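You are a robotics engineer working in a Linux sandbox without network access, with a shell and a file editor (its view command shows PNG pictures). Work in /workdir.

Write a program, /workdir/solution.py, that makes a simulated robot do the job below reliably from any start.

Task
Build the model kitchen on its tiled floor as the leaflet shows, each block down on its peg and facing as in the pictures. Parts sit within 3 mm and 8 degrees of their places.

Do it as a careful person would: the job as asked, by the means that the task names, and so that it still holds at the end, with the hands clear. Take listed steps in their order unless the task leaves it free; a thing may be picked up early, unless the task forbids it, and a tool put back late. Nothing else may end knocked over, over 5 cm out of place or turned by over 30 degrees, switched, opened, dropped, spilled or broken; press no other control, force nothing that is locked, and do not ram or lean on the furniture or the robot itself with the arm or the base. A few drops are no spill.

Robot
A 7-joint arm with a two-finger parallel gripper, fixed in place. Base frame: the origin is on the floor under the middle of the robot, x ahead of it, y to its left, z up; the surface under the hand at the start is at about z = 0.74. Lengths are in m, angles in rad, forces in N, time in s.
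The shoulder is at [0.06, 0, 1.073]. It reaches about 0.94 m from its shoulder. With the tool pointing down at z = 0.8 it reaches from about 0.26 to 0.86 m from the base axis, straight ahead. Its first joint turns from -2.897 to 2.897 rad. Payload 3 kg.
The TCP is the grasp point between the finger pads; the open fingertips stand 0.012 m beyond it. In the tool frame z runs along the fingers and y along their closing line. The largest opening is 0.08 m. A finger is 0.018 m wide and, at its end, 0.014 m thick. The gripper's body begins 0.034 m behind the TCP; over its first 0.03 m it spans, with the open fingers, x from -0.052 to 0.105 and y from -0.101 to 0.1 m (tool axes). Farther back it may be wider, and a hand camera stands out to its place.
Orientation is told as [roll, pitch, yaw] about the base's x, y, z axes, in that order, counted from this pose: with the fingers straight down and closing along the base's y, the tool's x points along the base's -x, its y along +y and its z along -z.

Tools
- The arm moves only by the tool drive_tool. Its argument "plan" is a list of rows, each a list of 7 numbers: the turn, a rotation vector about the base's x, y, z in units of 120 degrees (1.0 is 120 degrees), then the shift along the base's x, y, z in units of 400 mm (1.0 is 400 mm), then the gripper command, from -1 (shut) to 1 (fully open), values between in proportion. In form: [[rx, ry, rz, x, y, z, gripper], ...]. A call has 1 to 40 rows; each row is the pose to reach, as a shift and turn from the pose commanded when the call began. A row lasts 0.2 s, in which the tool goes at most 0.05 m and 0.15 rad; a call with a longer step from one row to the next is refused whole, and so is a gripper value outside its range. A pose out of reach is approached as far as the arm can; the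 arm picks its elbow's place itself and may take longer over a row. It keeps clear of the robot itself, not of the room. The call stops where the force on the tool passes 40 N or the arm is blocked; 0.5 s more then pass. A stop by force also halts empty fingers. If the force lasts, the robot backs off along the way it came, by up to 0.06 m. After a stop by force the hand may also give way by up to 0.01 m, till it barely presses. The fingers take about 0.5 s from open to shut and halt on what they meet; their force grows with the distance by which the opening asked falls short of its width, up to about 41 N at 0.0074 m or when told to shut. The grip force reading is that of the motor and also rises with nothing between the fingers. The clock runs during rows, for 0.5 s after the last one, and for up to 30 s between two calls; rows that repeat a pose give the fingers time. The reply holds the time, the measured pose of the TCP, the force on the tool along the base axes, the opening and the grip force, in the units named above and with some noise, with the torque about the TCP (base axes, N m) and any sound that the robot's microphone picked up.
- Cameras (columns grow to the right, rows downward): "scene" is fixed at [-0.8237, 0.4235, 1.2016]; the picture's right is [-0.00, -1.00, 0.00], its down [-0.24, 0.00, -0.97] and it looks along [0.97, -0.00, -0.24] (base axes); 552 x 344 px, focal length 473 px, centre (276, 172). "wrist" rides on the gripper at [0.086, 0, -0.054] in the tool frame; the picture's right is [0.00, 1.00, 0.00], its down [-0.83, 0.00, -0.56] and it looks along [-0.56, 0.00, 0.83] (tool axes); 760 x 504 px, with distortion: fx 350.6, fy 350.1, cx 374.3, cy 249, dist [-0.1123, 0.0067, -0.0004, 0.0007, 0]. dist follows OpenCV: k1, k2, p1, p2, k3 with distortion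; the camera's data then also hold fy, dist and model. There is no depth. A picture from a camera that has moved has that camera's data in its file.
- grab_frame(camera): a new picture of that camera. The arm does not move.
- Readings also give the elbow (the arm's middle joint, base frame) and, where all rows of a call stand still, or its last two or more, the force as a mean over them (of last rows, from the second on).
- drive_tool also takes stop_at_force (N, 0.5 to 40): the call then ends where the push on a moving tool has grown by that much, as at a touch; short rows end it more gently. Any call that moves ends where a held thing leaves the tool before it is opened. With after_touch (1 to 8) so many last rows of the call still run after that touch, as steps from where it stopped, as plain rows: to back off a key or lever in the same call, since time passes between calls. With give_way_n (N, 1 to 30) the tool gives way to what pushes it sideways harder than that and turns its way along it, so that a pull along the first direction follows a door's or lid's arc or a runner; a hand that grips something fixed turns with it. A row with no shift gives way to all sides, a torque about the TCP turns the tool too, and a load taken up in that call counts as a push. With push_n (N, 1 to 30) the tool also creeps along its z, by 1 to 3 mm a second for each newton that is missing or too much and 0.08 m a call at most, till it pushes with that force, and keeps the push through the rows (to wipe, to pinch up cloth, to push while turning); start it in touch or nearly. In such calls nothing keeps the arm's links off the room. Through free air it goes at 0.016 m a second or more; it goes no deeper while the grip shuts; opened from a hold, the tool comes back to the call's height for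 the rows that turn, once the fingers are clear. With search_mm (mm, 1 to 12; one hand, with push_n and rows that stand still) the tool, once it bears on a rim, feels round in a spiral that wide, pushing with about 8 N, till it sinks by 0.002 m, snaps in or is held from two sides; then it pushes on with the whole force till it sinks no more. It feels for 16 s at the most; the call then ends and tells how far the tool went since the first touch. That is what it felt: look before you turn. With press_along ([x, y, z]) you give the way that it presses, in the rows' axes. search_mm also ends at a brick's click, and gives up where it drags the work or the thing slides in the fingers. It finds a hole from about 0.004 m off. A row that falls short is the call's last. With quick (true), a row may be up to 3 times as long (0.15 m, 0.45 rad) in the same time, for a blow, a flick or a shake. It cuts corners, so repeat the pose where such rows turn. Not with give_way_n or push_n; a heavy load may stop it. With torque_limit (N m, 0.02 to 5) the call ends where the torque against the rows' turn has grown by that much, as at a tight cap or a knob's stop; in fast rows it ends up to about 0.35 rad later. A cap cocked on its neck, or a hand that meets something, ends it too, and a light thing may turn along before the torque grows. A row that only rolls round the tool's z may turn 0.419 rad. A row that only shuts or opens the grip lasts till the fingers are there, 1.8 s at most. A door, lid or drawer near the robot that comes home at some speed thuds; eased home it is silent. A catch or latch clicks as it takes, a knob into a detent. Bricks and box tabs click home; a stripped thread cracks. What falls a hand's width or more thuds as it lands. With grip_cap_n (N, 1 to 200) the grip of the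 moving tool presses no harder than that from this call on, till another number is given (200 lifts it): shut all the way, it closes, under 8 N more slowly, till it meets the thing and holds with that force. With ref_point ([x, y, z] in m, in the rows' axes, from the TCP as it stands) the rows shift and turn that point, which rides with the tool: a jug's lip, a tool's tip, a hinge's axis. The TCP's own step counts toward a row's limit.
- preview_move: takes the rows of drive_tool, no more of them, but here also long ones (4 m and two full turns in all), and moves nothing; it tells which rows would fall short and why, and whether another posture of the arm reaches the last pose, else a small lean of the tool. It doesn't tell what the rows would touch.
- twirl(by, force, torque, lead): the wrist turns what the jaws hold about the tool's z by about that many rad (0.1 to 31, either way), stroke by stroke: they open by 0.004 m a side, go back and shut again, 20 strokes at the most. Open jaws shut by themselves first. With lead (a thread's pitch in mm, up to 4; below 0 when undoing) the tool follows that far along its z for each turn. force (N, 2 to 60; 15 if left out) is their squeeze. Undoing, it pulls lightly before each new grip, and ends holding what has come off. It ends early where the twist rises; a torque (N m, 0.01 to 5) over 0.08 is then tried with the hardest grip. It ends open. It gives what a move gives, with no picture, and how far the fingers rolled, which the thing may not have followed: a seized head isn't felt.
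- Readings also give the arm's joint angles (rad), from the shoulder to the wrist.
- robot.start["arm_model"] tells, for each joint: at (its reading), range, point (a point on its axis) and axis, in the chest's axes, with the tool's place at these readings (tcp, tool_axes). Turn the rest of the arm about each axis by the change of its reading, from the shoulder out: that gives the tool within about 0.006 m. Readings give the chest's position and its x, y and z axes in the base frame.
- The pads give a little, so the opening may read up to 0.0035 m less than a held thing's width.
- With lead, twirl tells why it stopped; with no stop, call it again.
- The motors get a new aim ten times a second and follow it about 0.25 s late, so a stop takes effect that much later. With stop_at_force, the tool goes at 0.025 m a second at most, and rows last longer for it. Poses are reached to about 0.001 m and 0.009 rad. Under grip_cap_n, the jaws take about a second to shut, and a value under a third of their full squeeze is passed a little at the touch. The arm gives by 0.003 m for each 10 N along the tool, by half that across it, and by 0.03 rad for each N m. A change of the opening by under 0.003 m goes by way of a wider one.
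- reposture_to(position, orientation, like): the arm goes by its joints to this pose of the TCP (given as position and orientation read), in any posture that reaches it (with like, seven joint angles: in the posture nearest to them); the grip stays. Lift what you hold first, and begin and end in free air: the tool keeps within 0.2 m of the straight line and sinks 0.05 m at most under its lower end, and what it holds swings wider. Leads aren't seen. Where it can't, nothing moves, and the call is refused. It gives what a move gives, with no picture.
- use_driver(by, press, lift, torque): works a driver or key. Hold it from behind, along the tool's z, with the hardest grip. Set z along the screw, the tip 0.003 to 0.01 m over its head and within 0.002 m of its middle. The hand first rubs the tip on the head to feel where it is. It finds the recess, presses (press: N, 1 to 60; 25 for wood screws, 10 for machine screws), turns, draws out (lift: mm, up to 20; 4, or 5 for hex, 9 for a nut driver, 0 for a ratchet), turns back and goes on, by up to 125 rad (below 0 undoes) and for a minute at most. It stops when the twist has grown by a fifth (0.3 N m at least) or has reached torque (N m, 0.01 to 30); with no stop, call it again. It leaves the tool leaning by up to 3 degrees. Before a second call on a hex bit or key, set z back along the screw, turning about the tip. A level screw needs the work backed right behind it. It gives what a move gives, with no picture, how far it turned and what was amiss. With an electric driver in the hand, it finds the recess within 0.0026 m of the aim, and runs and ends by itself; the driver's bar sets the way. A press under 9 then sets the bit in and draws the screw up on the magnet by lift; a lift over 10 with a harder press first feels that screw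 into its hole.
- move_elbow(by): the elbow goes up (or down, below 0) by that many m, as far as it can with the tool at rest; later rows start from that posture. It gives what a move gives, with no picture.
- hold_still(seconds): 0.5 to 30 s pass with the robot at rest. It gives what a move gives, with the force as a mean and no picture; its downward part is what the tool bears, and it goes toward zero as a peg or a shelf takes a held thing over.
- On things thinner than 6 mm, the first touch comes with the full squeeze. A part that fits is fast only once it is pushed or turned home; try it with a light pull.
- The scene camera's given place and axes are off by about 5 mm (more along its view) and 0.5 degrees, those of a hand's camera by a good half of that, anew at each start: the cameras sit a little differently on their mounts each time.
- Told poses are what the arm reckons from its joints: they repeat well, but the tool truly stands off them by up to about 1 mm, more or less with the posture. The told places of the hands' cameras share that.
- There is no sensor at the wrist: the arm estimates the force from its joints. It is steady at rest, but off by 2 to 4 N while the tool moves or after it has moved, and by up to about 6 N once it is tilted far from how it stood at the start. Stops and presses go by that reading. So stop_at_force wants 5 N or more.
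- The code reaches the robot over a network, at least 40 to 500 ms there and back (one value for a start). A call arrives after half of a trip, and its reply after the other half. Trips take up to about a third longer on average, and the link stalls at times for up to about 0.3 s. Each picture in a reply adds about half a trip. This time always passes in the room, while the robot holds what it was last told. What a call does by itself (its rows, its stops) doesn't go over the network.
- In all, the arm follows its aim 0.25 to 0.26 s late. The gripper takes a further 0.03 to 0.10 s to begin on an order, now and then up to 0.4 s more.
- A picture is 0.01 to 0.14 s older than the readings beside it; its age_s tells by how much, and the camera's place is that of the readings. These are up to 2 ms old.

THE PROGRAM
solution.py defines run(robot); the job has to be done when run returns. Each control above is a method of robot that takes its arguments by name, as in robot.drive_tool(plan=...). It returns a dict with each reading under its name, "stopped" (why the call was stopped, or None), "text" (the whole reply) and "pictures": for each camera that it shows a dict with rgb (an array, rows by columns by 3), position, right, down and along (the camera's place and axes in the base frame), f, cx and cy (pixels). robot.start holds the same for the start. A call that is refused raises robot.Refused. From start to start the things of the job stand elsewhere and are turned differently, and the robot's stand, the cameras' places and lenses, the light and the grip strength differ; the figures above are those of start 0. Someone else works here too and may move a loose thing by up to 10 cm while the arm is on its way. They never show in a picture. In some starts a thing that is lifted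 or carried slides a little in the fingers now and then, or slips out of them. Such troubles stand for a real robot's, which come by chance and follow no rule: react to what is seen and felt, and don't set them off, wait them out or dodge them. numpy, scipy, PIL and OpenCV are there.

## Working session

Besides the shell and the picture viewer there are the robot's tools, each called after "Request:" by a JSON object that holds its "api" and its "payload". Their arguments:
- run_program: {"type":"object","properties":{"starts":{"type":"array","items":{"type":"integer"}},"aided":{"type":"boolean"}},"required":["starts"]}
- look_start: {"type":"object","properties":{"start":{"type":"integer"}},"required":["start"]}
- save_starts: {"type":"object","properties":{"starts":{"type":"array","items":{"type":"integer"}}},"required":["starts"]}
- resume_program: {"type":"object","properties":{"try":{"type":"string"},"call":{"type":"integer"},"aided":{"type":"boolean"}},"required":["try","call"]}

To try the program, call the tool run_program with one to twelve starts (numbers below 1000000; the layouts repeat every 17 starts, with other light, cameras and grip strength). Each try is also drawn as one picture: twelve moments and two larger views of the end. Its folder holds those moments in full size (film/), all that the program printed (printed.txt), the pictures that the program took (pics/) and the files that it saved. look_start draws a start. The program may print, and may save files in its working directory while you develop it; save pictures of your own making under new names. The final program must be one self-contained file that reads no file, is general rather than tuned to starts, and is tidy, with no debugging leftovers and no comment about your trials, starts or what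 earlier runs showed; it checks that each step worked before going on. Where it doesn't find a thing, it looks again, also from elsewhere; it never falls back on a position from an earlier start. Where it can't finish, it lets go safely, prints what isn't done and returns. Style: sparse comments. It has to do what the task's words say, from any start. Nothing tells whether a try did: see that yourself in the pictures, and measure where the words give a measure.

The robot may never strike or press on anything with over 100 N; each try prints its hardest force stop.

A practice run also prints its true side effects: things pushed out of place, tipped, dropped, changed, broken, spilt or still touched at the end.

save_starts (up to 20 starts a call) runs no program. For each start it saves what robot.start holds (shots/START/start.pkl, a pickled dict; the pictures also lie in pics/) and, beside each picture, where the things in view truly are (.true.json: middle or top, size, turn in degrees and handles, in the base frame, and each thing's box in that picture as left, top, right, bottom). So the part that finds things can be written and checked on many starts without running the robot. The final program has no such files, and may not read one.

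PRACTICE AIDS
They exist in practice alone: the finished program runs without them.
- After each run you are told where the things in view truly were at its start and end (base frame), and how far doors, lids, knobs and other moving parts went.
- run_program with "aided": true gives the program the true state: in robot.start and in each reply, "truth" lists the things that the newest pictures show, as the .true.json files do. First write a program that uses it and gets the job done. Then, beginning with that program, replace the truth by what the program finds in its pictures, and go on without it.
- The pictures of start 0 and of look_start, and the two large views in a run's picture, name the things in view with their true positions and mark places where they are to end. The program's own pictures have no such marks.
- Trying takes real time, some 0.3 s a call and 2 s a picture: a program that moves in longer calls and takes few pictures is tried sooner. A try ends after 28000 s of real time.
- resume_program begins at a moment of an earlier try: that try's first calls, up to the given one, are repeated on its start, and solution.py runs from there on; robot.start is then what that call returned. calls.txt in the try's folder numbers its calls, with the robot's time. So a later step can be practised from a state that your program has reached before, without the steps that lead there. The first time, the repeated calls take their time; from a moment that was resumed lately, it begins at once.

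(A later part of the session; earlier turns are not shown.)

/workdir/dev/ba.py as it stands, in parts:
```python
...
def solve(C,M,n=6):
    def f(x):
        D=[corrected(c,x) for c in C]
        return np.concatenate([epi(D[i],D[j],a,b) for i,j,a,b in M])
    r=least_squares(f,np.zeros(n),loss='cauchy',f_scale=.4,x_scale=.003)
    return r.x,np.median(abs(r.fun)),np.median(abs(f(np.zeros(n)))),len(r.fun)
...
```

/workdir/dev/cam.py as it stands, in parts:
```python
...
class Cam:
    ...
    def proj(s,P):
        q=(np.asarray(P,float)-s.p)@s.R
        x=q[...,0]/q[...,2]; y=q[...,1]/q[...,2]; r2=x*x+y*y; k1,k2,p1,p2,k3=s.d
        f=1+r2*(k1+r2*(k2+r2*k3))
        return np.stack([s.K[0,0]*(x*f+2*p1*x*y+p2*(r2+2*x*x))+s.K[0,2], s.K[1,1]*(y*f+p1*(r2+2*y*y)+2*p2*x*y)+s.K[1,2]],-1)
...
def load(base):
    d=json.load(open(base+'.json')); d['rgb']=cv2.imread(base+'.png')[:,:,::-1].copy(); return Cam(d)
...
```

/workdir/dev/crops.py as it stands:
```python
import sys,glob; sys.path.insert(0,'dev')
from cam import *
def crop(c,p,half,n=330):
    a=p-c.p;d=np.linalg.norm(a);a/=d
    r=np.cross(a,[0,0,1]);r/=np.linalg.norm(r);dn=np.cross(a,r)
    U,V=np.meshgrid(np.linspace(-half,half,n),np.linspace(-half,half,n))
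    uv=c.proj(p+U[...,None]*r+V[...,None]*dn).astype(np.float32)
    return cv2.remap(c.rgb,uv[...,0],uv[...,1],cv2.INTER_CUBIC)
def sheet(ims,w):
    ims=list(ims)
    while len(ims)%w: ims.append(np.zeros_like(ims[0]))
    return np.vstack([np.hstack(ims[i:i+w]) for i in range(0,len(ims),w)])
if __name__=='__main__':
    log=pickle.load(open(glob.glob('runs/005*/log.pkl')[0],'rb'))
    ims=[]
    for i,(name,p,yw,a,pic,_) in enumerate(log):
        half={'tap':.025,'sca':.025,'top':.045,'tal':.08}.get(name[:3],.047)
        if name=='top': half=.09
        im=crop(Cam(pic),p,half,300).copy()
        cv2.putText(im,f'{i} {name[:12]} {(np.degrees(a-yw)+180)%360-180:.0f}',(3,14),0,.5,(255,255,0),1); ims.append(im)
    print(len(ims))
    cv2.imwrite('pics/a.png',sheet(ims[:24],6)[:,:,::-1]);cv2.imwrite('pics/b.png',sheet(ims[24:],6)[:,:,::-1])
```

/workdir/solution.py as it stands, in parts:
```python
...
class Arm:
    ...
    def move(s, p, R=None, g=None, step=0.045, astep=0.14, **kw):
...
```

View /workdir/pics/a.png

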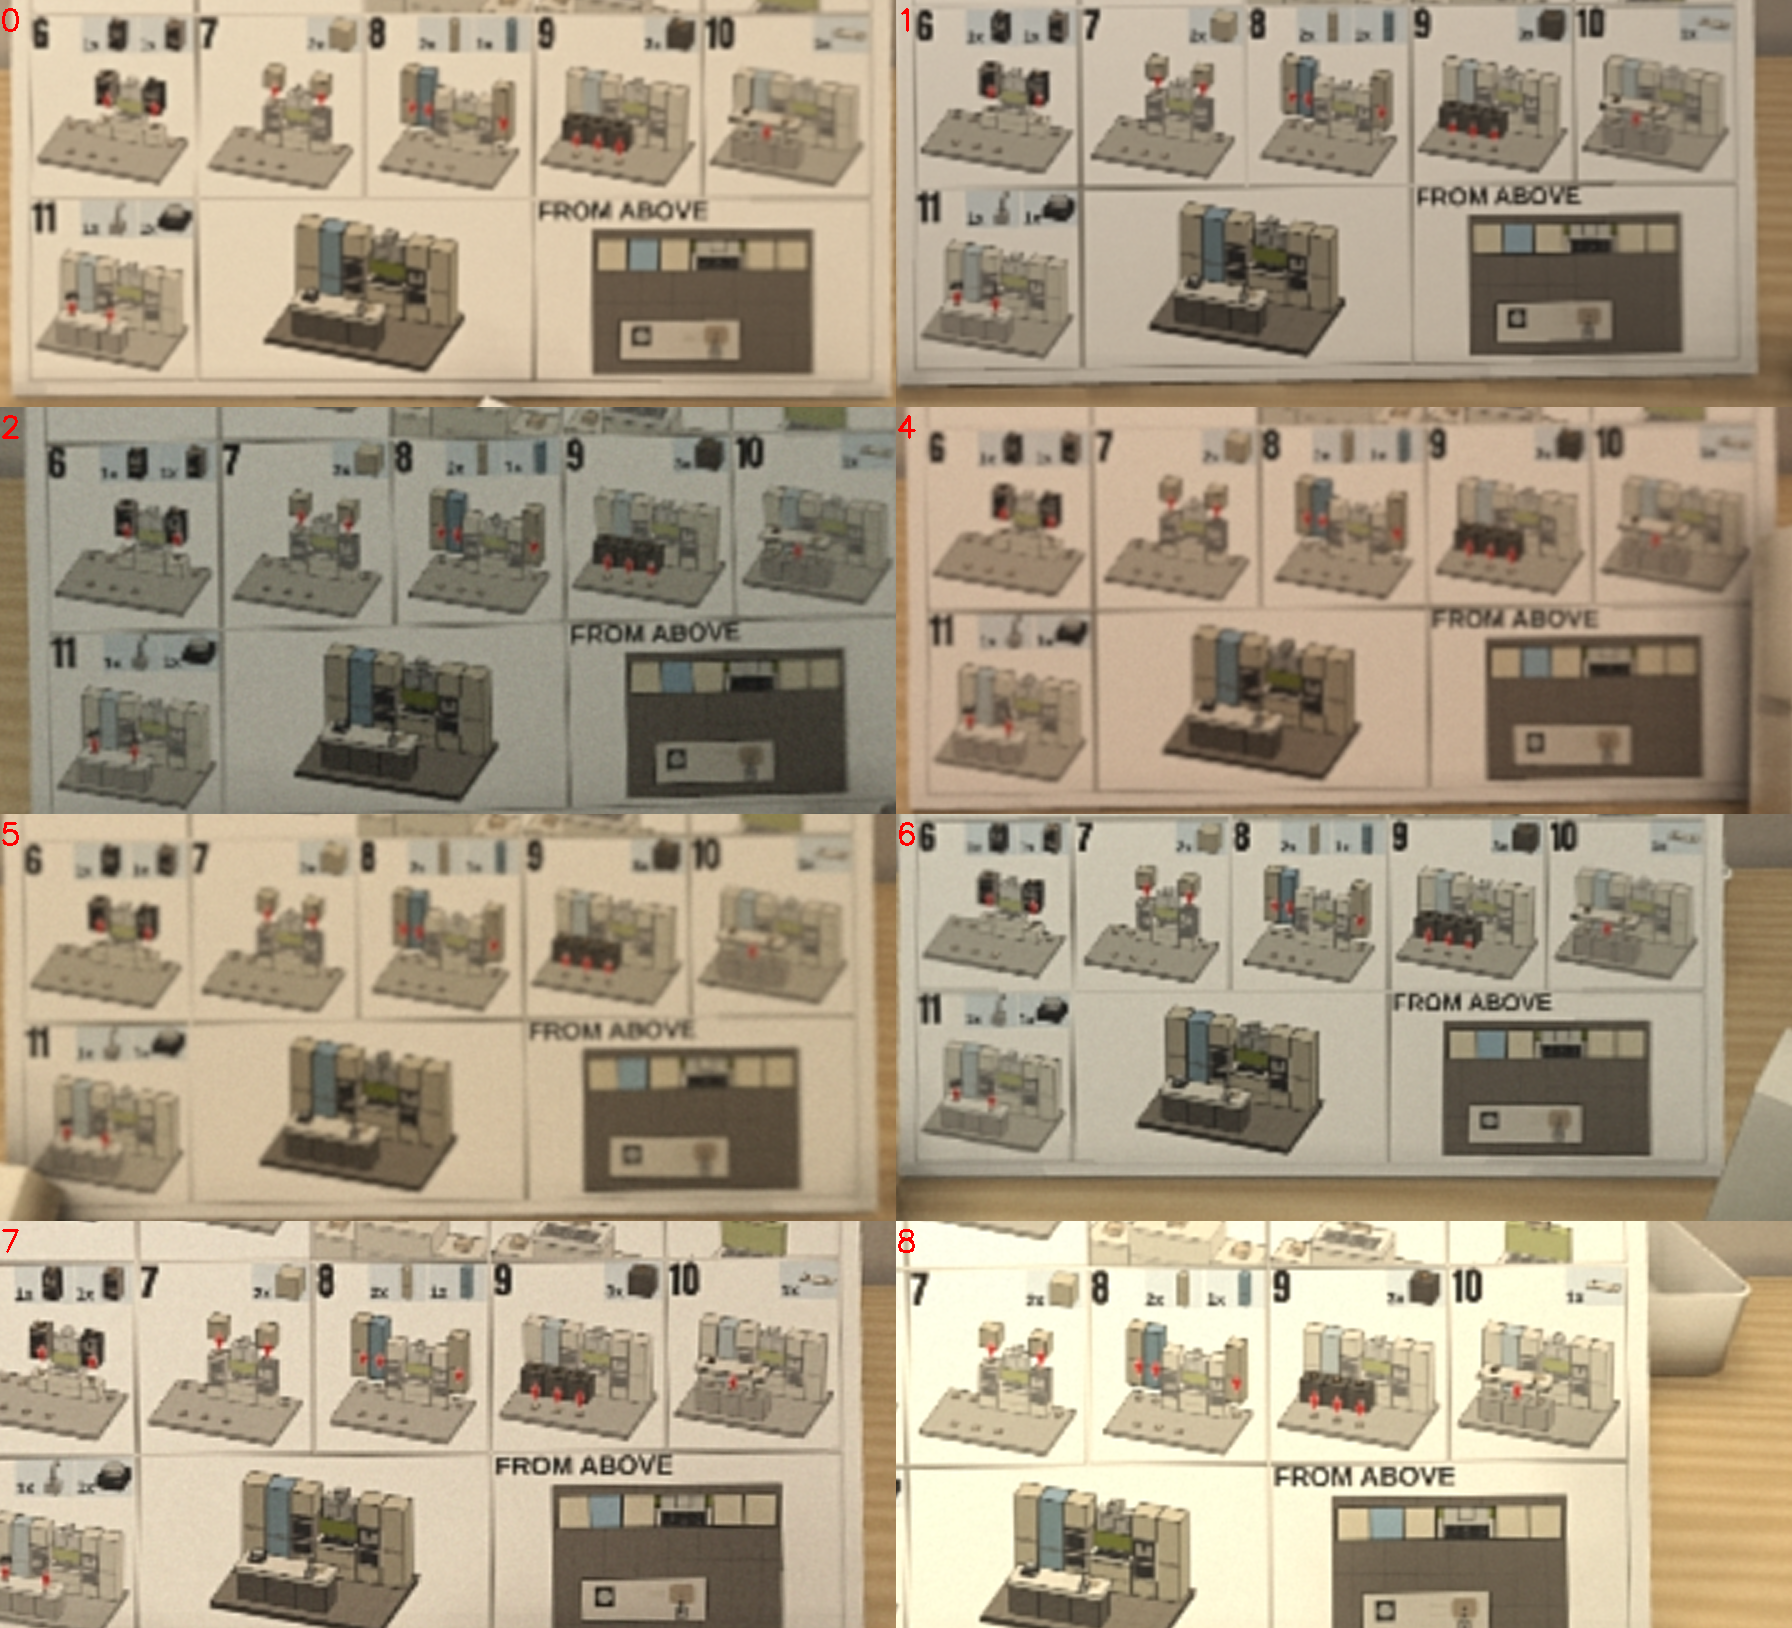

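```bash
cd /workdir
cat > /tmp/t.py <<'EOF'
import sys; sys.path.insert(0,'dev')
from ba import *
from crops import sheet
def stretch(im):
    g=im.astype(np.float32).mean(2) if im.ndim==3 else im
    g=cv2.GaussianBlur(g,(0,0),1.5); g=g/cv2.GaussianBlur(g,(0,0),14)
    return np.clip(128+(g-1)*600,0,255).astype(np.uint8)
rows=[]
for name,sz in (('island unit block',(.05,.046,.051)),('top cupboard block',(.04,.04,.044))):
    acc=[[] for k in range(4)]
    for s in (0,1,2,4,5,6,7,8):
        T=[t for t in json.load(open(f'shots/{s}/pics/000_scene.true.json'))['things'] if t['name']==name and t['tilt']==0]
        C=[load(f[:-4]) for f in sorted(glob.glob(f'runs/006_start{s}/pics/*wrist.png'))]
        for t in T:
            o=np.array(t['centre']);o[2]=t['foot_top_z'][0]
            for k in range(4):
                R=Rot.from_rotvec([0,0,np.radians(t['yaw']+90*k)]).as_matrix()
                w,d=(sz[0],sz[1]) if k%2==0 else (sz[1],sz[0])
                U,V=np.meshgrid(np.linspace(-.035,.035,150),np.linspace(.06,-.01,150))
                P=o+np.stack([U,0*U-d/2,V],-1)@R.T
                for c in C:
                    uv=c.proj(P).astype(np.float32)
                    v=c.p-P[75,75]
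                    q=(v@R@[0,-1,0])/np.linalg.norm(v)**2*350/1000
                    if q>0 and uv.min()>0 and uv[...,0].max()<760 and uv[...,1].max()<340 and -v@c.R[:,2]>.6*np.linalg.norm(v):
                        acc[k].append((q,stretch(cv2.remap(c.rgb,uv[...,0],uv[...,1],cv2.INTER_CUBIC))))
    for k in (0,2): rows+= [im for q,im in sorted(acc[k],key=lambda a:-a[0])[:8]]
top=sheet(rows,8)
C=[load(f[:-4]) for f in sorted(glob.glob('runs/004*/pics/*wrist.png'))]
F=Rot.from_rotvec([0,0,np.radians(-45)]).as_matrix(); o0=np.array([.366,.338,0]);up = np.array([0, 0.494, 0.869]); o = np.array([0, 0.255, 0.747])
ims=[]
for i,u,v,h in ((9,-.04,.03,.035),(5,.075,.12,.035),(6,.06,.12,.035),(6,-.02,.17,.03)):
    U,V=np.meshgrid(np.linspace(u-h,u+h,300),np.linspace(v+h,v-h,300))
    uv=C[i].proj(o0+(o+V[...,None]*up+U[...,None]*np.array([1,0,0]))@F.T).astype(np.float32)
    g=cv2.remap(C[i].rgb,uv[...,0],uv[...,1],cv2.INTER_CUBIC).mean(2)
    ims.append(np.clip((np.log(g+1)-np.log(np.percentile(g,1)+1))/np.log((np.percentile(g,99)+1)/(np.percentile(g,1)+1))*255,0,255).astype(np.uint8))
cv2.imwrite('pics/a.png',np.vstack([top,np.hstack(ims)]))
EOF
python3 /tmp/t.py
```

```text
(no output)
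```

View /workdir/pics/a.png

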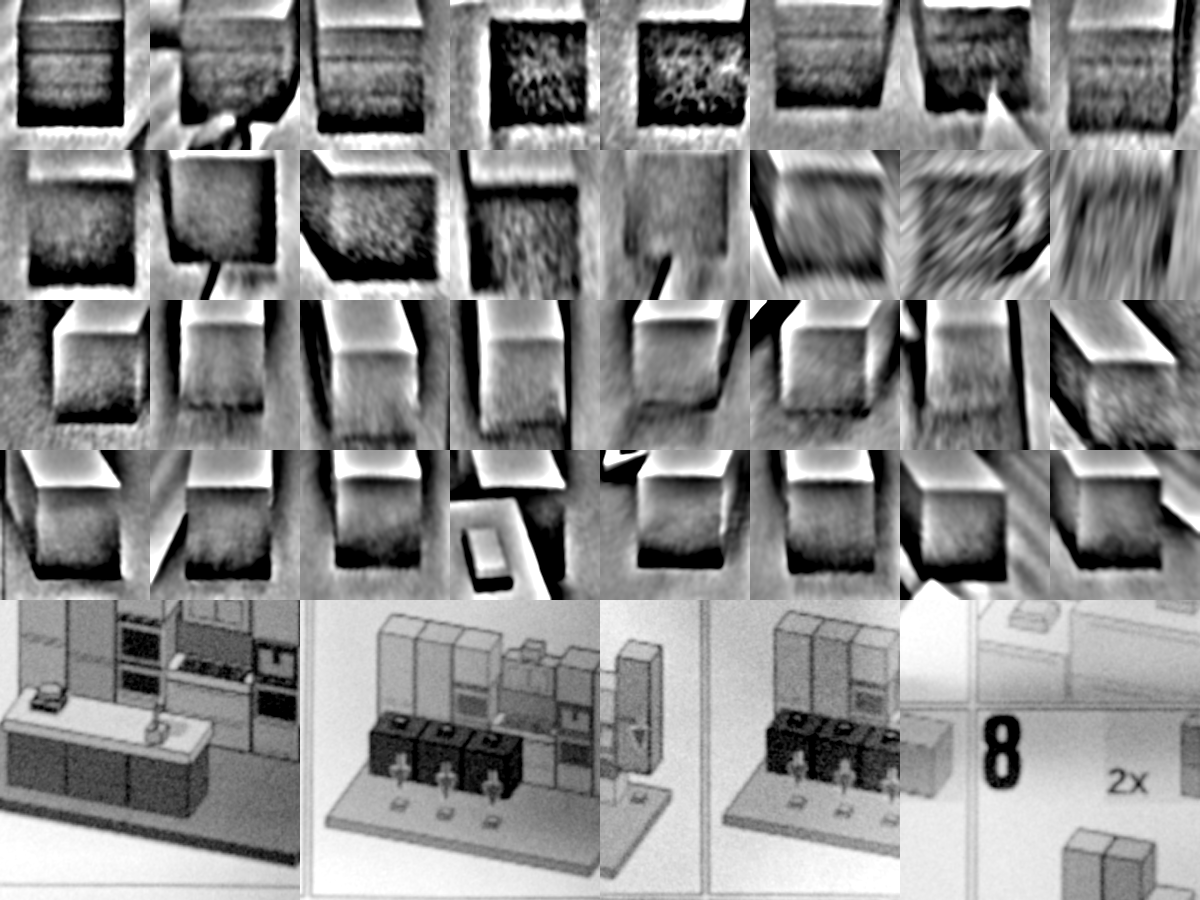

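```bash
cd /workdir
cat > /tmp/t.py <<'EOF'
import sys; sys.path.insert(0,'dev')
from ba import *
from crops import sheet
def frame(s):
    f=json.load(open(f'shots/{s}/pics/000_scene.true.json'))['things'][0]
    return Rot.from_rotvec([0,0,np.radians(f['yaw'] if f['yaw']<90 else f['yaw']-180)]).as_matrix(), np.array(f['centre'])*[1,1,0]
ims=[]
for s in (0,2,4,6,7,8):
    F,o=frame(s)
    C=[load(f[:-4]) for f in sorted(glob.glob(f'runs/006_start{s}/pics/*wrist.png'))]
    U,V=np.meshgrid(np.arange(-.66,.66,.0015),np.arange(.5,-.22,-.0015))
    P=o+np.stack([U,V,0*U+.75],-1)@F.T
    out=np.zeros(U.shape+(3,),np.uint8);best=np.full(U.shape,1e9)
    for c in C:
        uv=c.proj(P).astype(np.float32); im=cv2.remap(c.rgb,uv[...,0],uv[...,1],cv2.INTER_LINEAR)
        d=np.linalg.norm((P-c.p)[...,:2],axis=-1)+9*((uv[...,0]<0)|(uv[...,0]>759)|(uv[...,1]<0)|(uv[...,1]>480)|((uv[...,1]>345)&(abs(uv[...,0]-375)>125)))
        m=(d<best)&(d<9);out[m]=im[m];best[m]=d[m]
    out[(np.arange(len(out))%(100/1.5)<1)[:,None]&(np.arange(out.shape[1])%6==0)]=255
    out[(np.arange(len(out))%6==0)[:,None]&((np.arange(out.shape[1])-40)%(100/1.5)<1)]=255
    cv2.putText(out,str(s),(0,30),0,1,(255,0,0),2); ims.append(out)
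cv2.imwrite('pics/a.png',sheet(ims,2)[:,:,::-1])
EOF
python3 /tmp/t.py
```

```text
(no output)
```

View /workdir/pics/a.png

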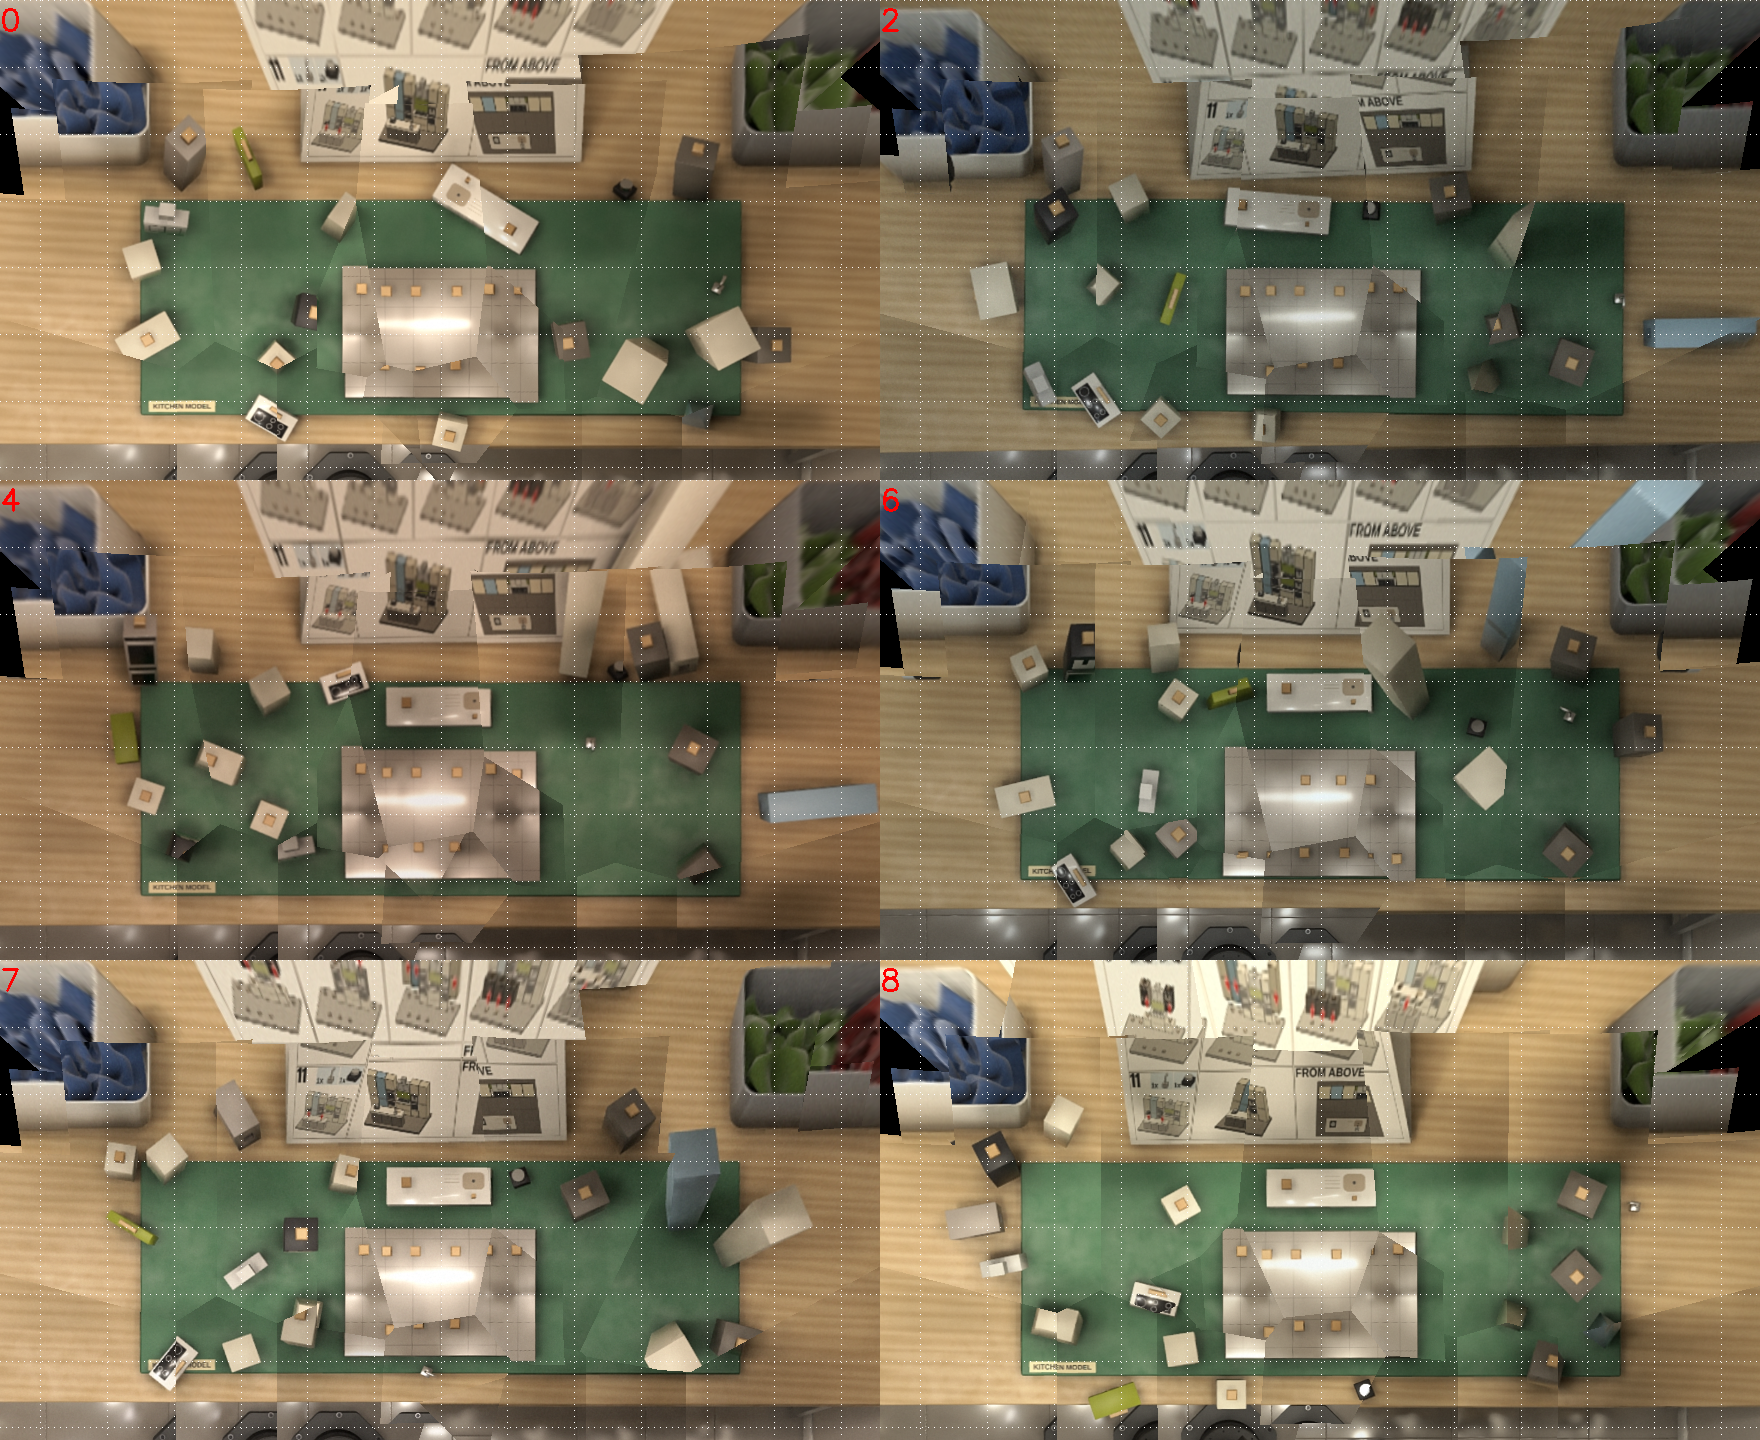

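```bash
mkdir -p /workdir/src && cd /workdir
cat > src/00_head.py <<'EOF'
"""Builds the model kitchen of the leaflet on its tiled floor."""
import itertools
import math

import cv2
import numpy as np
from scipy import ndimage
from scipy.spatial.transform import Rotation

cv2.setNumThreads(1)

MM = 0.001
UP = np.array([0.0, 0.0, 1.0])
CORNERS = np.array(list(itertools.product((-1.0, 1.0), repeat=3)))


# ---------------------------------------------------------------- geometry

def unit(v):
    return v / np.maximum(np.linalg.norm(v, axis=-1, keepdims=True), 1e-12)


def wrap(angle):
    return (angle + math.pi) % (2 * math.pi) - math.pi


def turn(w):
    return Rotation.from_rotvec(w).as_matrix()


def turn_z(angle):
    return turn(np.multiply.outer(angle, UP))


def turn_vector(R):
    return Rotation.from_matrix(R).as_rotvec()


def pose(R=np.eye(3), p=(0.0, 0.0, 0.0)):
    R, p = np.asarray(R), np.asarray(p)
    T = np.zeros(np.broadcast_shapes(R.shape[:-2], p.shape[:-1]) + (4, 4))
    T[..., :3, :3], T[..., :3, 3], T[..., 3, 3] = R, p, 1.0
    return T


def inverse(T):
    R = np.swapaxes(T[..., :3, :3], -1, -2)
    return pose(R, -(R @ T[..., :3, 3:])[..., 0])


def apply(T, points):
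    return np.asarray(points) @ np.swapaxes(T[..., :3, :3], -1, -2) + (T[:3, 3] if T.ndim == 2 else T[..., None, :3, 3])


def shifted(T, by):
    return pose(T[..., :3, :3], T[..., :3, 3] + by)


def twisted(T, step, about):
    """T turned by step[3:] about a point and then shifted by step[:3]."""
    R = turn(step[..., 3:])
    return pose(R, about + step[..., :3] - R @ about) @ T


def heading(T):
    return math.atan2(T[1, 0], T[0, 0])


def angle_between(A, B):
    return float(np.linalg.norm(turn_vector(A[:3, :3] @ B[:3, :3].T)))


class Boxes:
    """Oriented boxes: their poses (n, 4, 4) and half sizes (n, 3)."""

    def __init__(self, poses=(), halves=()):
        self.poses = np.reshape(poses, (-1, 4, 4))
        self.halves = np.reshape(halves, (-1, 3))

    @staticmethod
    def spanning(spans):
        spans = np.reshape(spans, (-1, 3, 2)) * MM
        return Boxes(pose(p=spans.mean(2)), np.abs(spans[..., 1] - spans[..., 0]) / 2)

    def __add__(self, other):
        return Boxes(np.concatenate([self.poses, other.poses]), np.concatenate([self.halves, other.halves]))

    def __len__(self):
        return len(self.halves)

    def __getitem__(self, index):
        return Boxes(self.poses[index], self.halves[index])

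    def moved(self, T):
        return Boxes(T @ self.poses, self.halves)

    def grown(self, by):
        return Boxes(self.poses, self.halves + by)

    def corners(self):
        return apply(self.poses, CORNERS * self.halves[:, None]).reshape(-1, 3)

    def local(self, points):
        return (points - self.poses[:, None, :3, 3]) @ self.poses[:, :3, :3]

    def contain(self, points):
        return (np.abs(self.local(points)) <= self.halves[:, None]).all(2).any(0)

    def hide(self, eye, points):
        """Which of the points lie behind or inside a box, as seen from the eye."""
        middle = points.mean(0)
        sight, to_box = middle - eye, self.poses[:, :3, 3] - eye
        along = np.clip(to_box @ sight / (sight @ sight), 0, 1)
        spread = np.linalg.norm(points - middle, axis=1).max()
        near = self[np.linalg.norm(to_box - along[:, None] * sight, axis=1) < spread + np.linalg.norm(self.halves, axis=1)]
        start = near.local(eye[None])
        step = 1 / (near.local(points) - start + 1e-12)
        centre, width = -start * step, np.abs(near.halves[:, None] * step)
        low, high = centre - width, centre + width
        enter = np.maximum(np.maximum(low[..., 0], low[..., 1]), low[..., 2])
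        leave = np.minimum(np.minimum(high[..., 0], high[..., 1]), high[..., 2])
        return ((enter < leave) & (enter < 1) & (leave > 0)).any(0)

    def clearance(self, placements, others, cap=0.03):
        """For each placement of these boxes, a lower bound of their distance from the others."""
        result = np.full(len(placements), cap)
        mine = placements[:, None] @ self.poses
        offset = others.local(mine[..., :3, 3].reshape(-1, 3))
        rough = np.linalg.norm(np.maximum(np.abs(offset) - others.halves[:, None], 0), axis=2)
        j, k = np.nonzero(rough < np.tile(np.linalg.norm(self.halves, axis=1), len(placements)) + cap)
        for s in range(0, len(j), 20000):
            jj, kk = j[s:s + 20000], k[s:s + 20000]
            R = np.swapaxes(others.poses[jj, :3, :3], 1, 2) @ mine.reshape(-1, 4, 4)[kk, :3, :3]
            t, a, b, A = offset[jj, kk], others.halves[jj], self.halves[kk % len(self)], np.abs(R)
            gap = np.maximum((np.abs(t) - a - (A @ b[..., None])[..., 0]).max(1),
                             (np.abs((t[:, None] @ R)[:, 0]) - b - (a[:, None] @ A)[:, 0]).max(1))
            u, v = [1, 2, 0], [2, 0, 1]
            cross = (np.abs(t[:, v, None] * R[:, u] - t[:, u, None] * R[:, v])
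                     - a[:, u, None] * A[:, v] - a[:, v, None] * A[:, u]
                     - b[:, None, u] * A[:, :, v] - b[:, None, v] * A[:, :, u])
            sine = np.sqrt(np.maximum(1 - R * R, 1e-9))
            gap = np.maximum(gap, np.where(sine > 0.02, cross / sine, -1.0).max((1, 2)))
            np.minimum.at(result, kk // len(self), gap)
        return result


def join(groups):
    return sum(groups, Boxes())
EOF
cat > src/20_view.py <<'EOF'


# ---------------------------------------------------------------- pictures

class View:
    """A picture with its camera. `mount` corrects the told place of the camera."""

    def __init__(self, picture, mount=np.eye(4), blind=Boxes()):
        self.rgb = np.ascontiguousarray(picture["rgb"], dtype=np.uint8)
        axes = Rotation.from_matrix(np.array([picture["right"], picture["down"], picture["along"]]).T).as_matrix()
        self.told = pose(axes, picture["position"])
        self.T = self.told @ mount
        self.focal = np.array([picture["f"], picture.get("fy", picture["f"])])
        self.centre = np.array([picture["cx"], picture["cy"]])
        self.dist = np.array(picture.get("dist", np.zeros(5)), dtype=float)
        self.size = np.array(self.rgb.shape[1::-1])
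        self.free = np.ones(self.rgb.shape[:2], np.uint8)
        for box in blind.corners().reshape(-1, 8, 3):
            outline = self.project(apply(self.told, (box[:, None] + box).reshape(-1, 3) / 2))
            cv2.fillConvexPoly(self.free, cv2.convexHull(np.clip(outline, -3000, 3000).astype(np.int32)), 0)

    @property
    def eye(self):
        return self.T[:3, 3]

    def project(self, points):
        q = (points - self.eye) @ self.T[:3, :3]
        depth = np.maximum(q[..., 2], 1e-4)
        x, y = np.clip(q[..., 0] / depth, -4, 4), np.clip(q[..., 1] / depth, -4, 4)
        k1, k2, p1, p2, k3 = self.dist
        r2 = x * x + y * y
        gain = 1 + r2 * (k1 + r2 * (k2 + r2 * k3)) + 2 * (p1 * y + p2 * x)
        return np.stack([x * gain + p2 * r2, y * gain + p1 * r2], -1) * self.focal + self.centre

    def slope(self, points):
        """How the pixel of each point changes as the point moves: (n, 2, 3)."""
        uv = self.project(points[:, None] + np.vstack([np.zeros(3), np.eye(3) * 1e-5]))
        return np.swapaxes(uv[:, 1:] - uv[:, :1], 1, 2) / 1e-5

    def rays(self, uv):
        K = np.array([[self.focal[0], 0, self.centre[0]], [0, self.focal[1], self.centre[1]], [0, 0, 1]])
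        xy = cv2.undistortPointsIter(np.reshape(uv, (-1, 1, 2)).astype(float), K, self.dist, None, None, (3, 30, 1e-6))
        return np.column_stack([xy[:, 0], np.ones(len(xy))]) @ self.T[:3, :3].T

    def on_level(self, uv, z):
        rays = self.rays(uv)
        return self.eye + rays * ((z - self.eye[2]) / np.minimum(rays[:, 2], -1e-3))[:, None]

    def lookup(self, image, uv):
        """The image's values at the nearest pixels, and 0 outside of it."""
        u, v = (uv[..., 0] + 0.5).astype(np.int32), (uv[..., 1] + 0.5).astype(np.int32)
        inside = (u >= 4) & (v >= 4) & (u < self.size[0] - 4) & (v < self.size[1] - 4)
        values = image[v * inside, u * inside]
        return values * inside.reshape(inside.shape + (1,) * (image.ndim - 2))

    def shows(self, uv):
        return self.lookup(self.free, uv) > 0

    def colours(self, uv):
        grid = np.reshape(uv, (len(uv), -1, 2)).astype(np.float32)
        values = cv2.remap(self.rgb, grid, None, cv2.INTER_LINEAR, borderMode=cv2.BORDER_REPLICATE)
        return values.reshape(uv.shape[:-1] + (3,)).astype(np.float32)

    def find_edges(self, points, tangents, thin, reach):
        """Searches across each model edge for an edge (or a thin dark line) in the picture.

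        Returns the offsets in pixels, their strengths and how the offsets change as the points move."""
        uv, slope = self.project(points), self.slope(points)
        along = unit((slope @ tangents[..., None])[..., 0])
        across = along[:, ::-1] * (-1, 1)
        steps = np.arange(-math.ceil(reach) - 3, math.ceil(reach) + 4)
        strip = (uv[:, None, None] + steps[:, None, None] * across[:, None, None]
                 + np.array([-2.0, 0.0, 2.0])[:, None] * along[:, None, None])
        profile = self.colours(strip).sum(2) / 3
        level = profile[:, 2:-2].sum(2) / 3
        contrast = np.linalg.norm(profile[:, 3:-1] - profile[:, 1:-3], axis=2)
        dip = np.maximum((profile[:, 4:] + profile[:, :-4]).sum(2) / 3 - 2 * level, 0)
        contrast = np.where(thin[:, None], dip, contrast)
        left, middle, right = contrast[:, :-2], contrast[:, 1:-1], contrast[:, 2:]
        offset = steps[3:-3] + np.clip(0.5 * (right - left) / np.maximum(2 * middle - left - right, 1e-6), -0.5, 0.5)
        ratio = (middle / (level[:, 1:-1] + 40) / 0.09) ** 2
        strength = ratio / (1 + ratio) * (middle >= left) * (middle >= right) * (np.abs(offset) <= reach)
        best = np.argmax(strength * ratio ** 0.1 * np.exp(-(offset / reach) ** 2), axis=1)
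        rows = np.arange(len(best))
        return offset[rows, best], strength[rows, best], (across[:, None] @ slope)[:, 0]


class Outline:
    """Sample points along the edges of a shape, with the faces that meet there."""

    def __init__(self, boxes, spacing, lines=(), counts=None):
        segments = []
        for T, half in zip(boxes.poses, boxes.halves):
            for a in range(3):
                for s, t in itertools.product((-1, 1), repeat=2):
                    n1, n2 = s * T[:3, (a + 1) % 3], t * T[:3, (a + 2) % 3]
                    middle = T[:3, 3] + n1 * half[(a + 1) % 3] + n2 * half[(a + 2) % 3]
                    if half[a] > 3.1 * MM:
                        segments.append((middle, T[:3, a] * half[a], n1, n2, False))
        for start, end, normal, thin in lines:
            start, end = np.array(start) * MM, np.array(end) * MM
            segments.append(((start + end) / 2, (end - start) / 2, normal, normal, thin))
        self.counts = counts or [max(2, round(2 * np.linalg.norm(s[1]) / spacing)) for s in segments]
        rows = [(middle + half * (1 - min(0.3, MM / np.linalg.norm(half))) * ((2 * k + 1) / n - 1), unit(half), n1, n2, thin, i)
                for i, ((middle, half, n1, n2, thin), n) in enumerate(zip(segments, self.counts)) for k in range(n)]
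        self.points, self.tangents, self.n1, self.n2, self.thin, self.edge = (np.array(column) for column in zip(*rows))
        self.solid = boxes.grown(-0.3 * MM)

    def visible(self, view, T, others=Boxes()):
        """Indices of the samples in sight, and which of those lie on the silhouette."""
        eye = apply(inverse(T), view.eye)
        sight = unit(eye - self.points)
        a, b = (sight * self.n1).sum(1), (sight * self.n2).sum(1)
        front, back = np.maximum(a, b), np.minimum(a, b)
        sliver = (back > 0) & (back < 0.1)
        index = np.flatnonzero((front > 0.1) & ~sliver & view.shows(view.project(apply(T, self.points))))
        if len(index):
            index = index[~(self.solid + others.moved(inverse(T))).hide(eye, self.points[index] + sight[index] * 0.6 * MM)]
        return index, back[index] < 0


def edge_rows(outline, T, view, index, reach, about):
    """Weighted linear equations for a small motion of T that brings its edges onto the picture's."""
    points = apply(T, outline.points[index])
    offset, strength, slope = view.find_edges(points, outline.tangents[index] @ T[:3, :3].T, outline.thin[index], reach)
    return np.hstack([slope, np.cross(points - about, slope)]), offset, strength


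def robust_step(J, offset, strength, scale, stiffness, pull):
    """Solves J step = offset, outliers aside, against springs that pull the step towards `pull`."""
    step = np.zeros(J.shape[1])
    for spread in (2.0, 1.3, 1.0, 1.0):
        weighted = J.T * (strength / (1 + ((offset - J @ step) / (scale * spread)) ** 2) ** 2)
        step = np.linalg.solve(weighted @ J + np.diag(stiffness), weighted @ offset + stiffness * pull)
    return step


LOOSE = np.array([0.02, 0.02, 0.02, 0.4, 0.4, 0.4])


def fit(outline, T, views, others=Boxes(), reaches=(6, 4, 3, 2), play=LOOSE):
    """Refines a pose on the edges in the views; `play` is how far each coordinate is expected to be off."""
    about = apply(T, outline.points.mean(0))
    total = np.zeros(6)
    for reach in reaches:
        seen = [(view, outline.visible(view, T, others)[0]) for view in views]
        rows = [edge_rows(outline, T, view, index, reach, about + total[:3]) for view, index in seen if len(index)]
        if not rows:
            break
        J, offset, strength = (np.concatenate(column) for column in zip(*rows))
        step = robust_step(J, offset, strength, 0.4 * reach, (0.5 * reach / play) ** 2, -total)
        T = twisted(T, step, about + total[:3])
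        total += step
    return T


def agreement(outline, T, views, others=Boxes(), reach=1.5):
    """The share of the edges in sight that the pictures bear out, and how much of them is in sight."""
    found = expected = 0.0
    for view in views:
        index, silhouette = outline.visible(view, T, others)
        if len(index):
            _, offset, strength = edge_rows(outline, T, view, index, reach + 0.5, T[:3, 3])
            weight = np.where(silhouette, 1.0, 0.5)
            found += weight @ (strength * np.exp(-0.5 * (offset / reach) ** 2))
            expected += weight.sum()
    return found / (expected + 1.0), expected
EOF
cat > dev/lib.py <<'EOF'
import os
os.environ['OMP_NUM_THREADS']=os.environ['OPENBLAS_NUM_THREADS']='1'
import glob, json, pickle, sys, time
for _f in sorted(glob.glob('/workdir/src/*.py')):
    exec(compile(open(_f).read(), _f, 'exec'), globals())
np.set_printoptions(precision=4, suppress=True, linewidth=170)
def load_pic(png):
    d = json.load(open(png[:-4] + '.json')); d['rgb'] = cv2.imread(png)[:, :, ::-1].copy(); return d
def run_pics(run): return [load_pic(f) for f in sorted(glob.glob(f'/workdir/runs/{run}/pics/*wrist.png'))]
def truth(s): return json.load(open(f'/workdir/shots/{s%17}/pics/000_scene.true.json'))['things']
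def sheet(ims, w):
    ims = list(ims)
    while len(ims) % w: ims.append(np.zeros_like(ims[0]))
    return np.vstack([np.hstack(ims[i:i + w]) for i in range(0, len(ims), w)])
def save(im, name='a'): cv2.imwrite(f'/workdir/pics/{name}.png', im[:, :, ::-1] if im.ndim == 3 else im)
def rectify(view, T, xr, yr, res):
    U, V = np.meshgrid(np.arange(xr[0], xr[1], res), np.arange(yr[1], yr[0], -res))
    uv = view.project(apply(T, np.stack([U, V, 0 * U], -1))).astype(np.float32)
    return cv2.remap(view.rgb, uv, None, cv2.INTER_CUBIC)
def zoom(view, p, half, n=300, pts=None):
    c = view.project(np.array(p)); s = n / (2 * half * 350 / np.linalg.norm(p - view.eye))
    M = np.array([[-s, 0, n / 2 + s * c[0]], [0, -s, n / 2 + s * c[1]]])
    im = cv2.warpAffine(view.rgb, M, (n, n), flags=cv2.INTER_CUBIC)
    if pts is not None and len(pts):
        for q in view.project(pts) @ M[:, :2].T + M[:, 2]: cv2.circle(im, (int(q[0] + .5), int(q[1] + .5)), 1, (255, 0, 0), -1)
    return im
def mount_of(x): return pose(turn(x[:3]), x[3:6])
EOF
cat > /tmp/t.py <<'EOF'
import sys; sys.path.insert(0,'dev')
from lib import *
P=run_pics('006_start0'); m=mount_of(np.array([ 0.0024,  0.0036,  0.    , -0.0012,  0.0006,  0.0051]))
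V=[View(p,m) for p in P]
T=pose(turn_z(np.radians(-45)),(.437,.338,.765))
o=Outline(Boxes.spanning([(-145,145,-95,95,-15,0)]),.006)
T=fit(o,T,V[1:4]); print(T[:3,3],np.degrees(turn_vector(T[:3,:3])),agreement(o,T,V[1:4]))
ims=[]
for v in V[1:4]:
    ims.append(rectify(v,fit(o,T,[v],reaches=(3,2,2)),(-.15,.15),(-.1,.1),.00025))
im=np.mean(ims,0).astype(np.uint8); g=im.mean(2).astype(np.float32); d=cv2.GaussianBlur(g,(0,0),6)-g
from scipy.signal import find_peaks
for prof,f in ((np.median(d,0),lambda i:-150+i*.25),(np.median(d,1),lambda i:100-i*.25)): print(f(find_peaks(prof,height=2,distance=30)[0]))
log=pickle.load(open(glob.glob('runs/005*/log.pkl')[0],'rb'))
z=[zoom(View(log[i][4]),log[i][1]+[0,0,dz],.014,400) for i,dz in ((1,.025),(20,.035),(8,.016))]
save(np.vstack([im[:,:1200],np.hstack(z)]))
EOF
python3 /tmp/t.py
```

```text
[0.4367 0.3373 0.765 ] [  0.1517  -0.0853 -45.0153] (np.float64(0.9617733608174026), np.float64(368.0))
[-146.   -120.    -79.75  -40.25    0.     40.25   79.75  120.    145.75]
[ 96.25  80.25  40.     0.   -40.   -80.   -96.  ]
```

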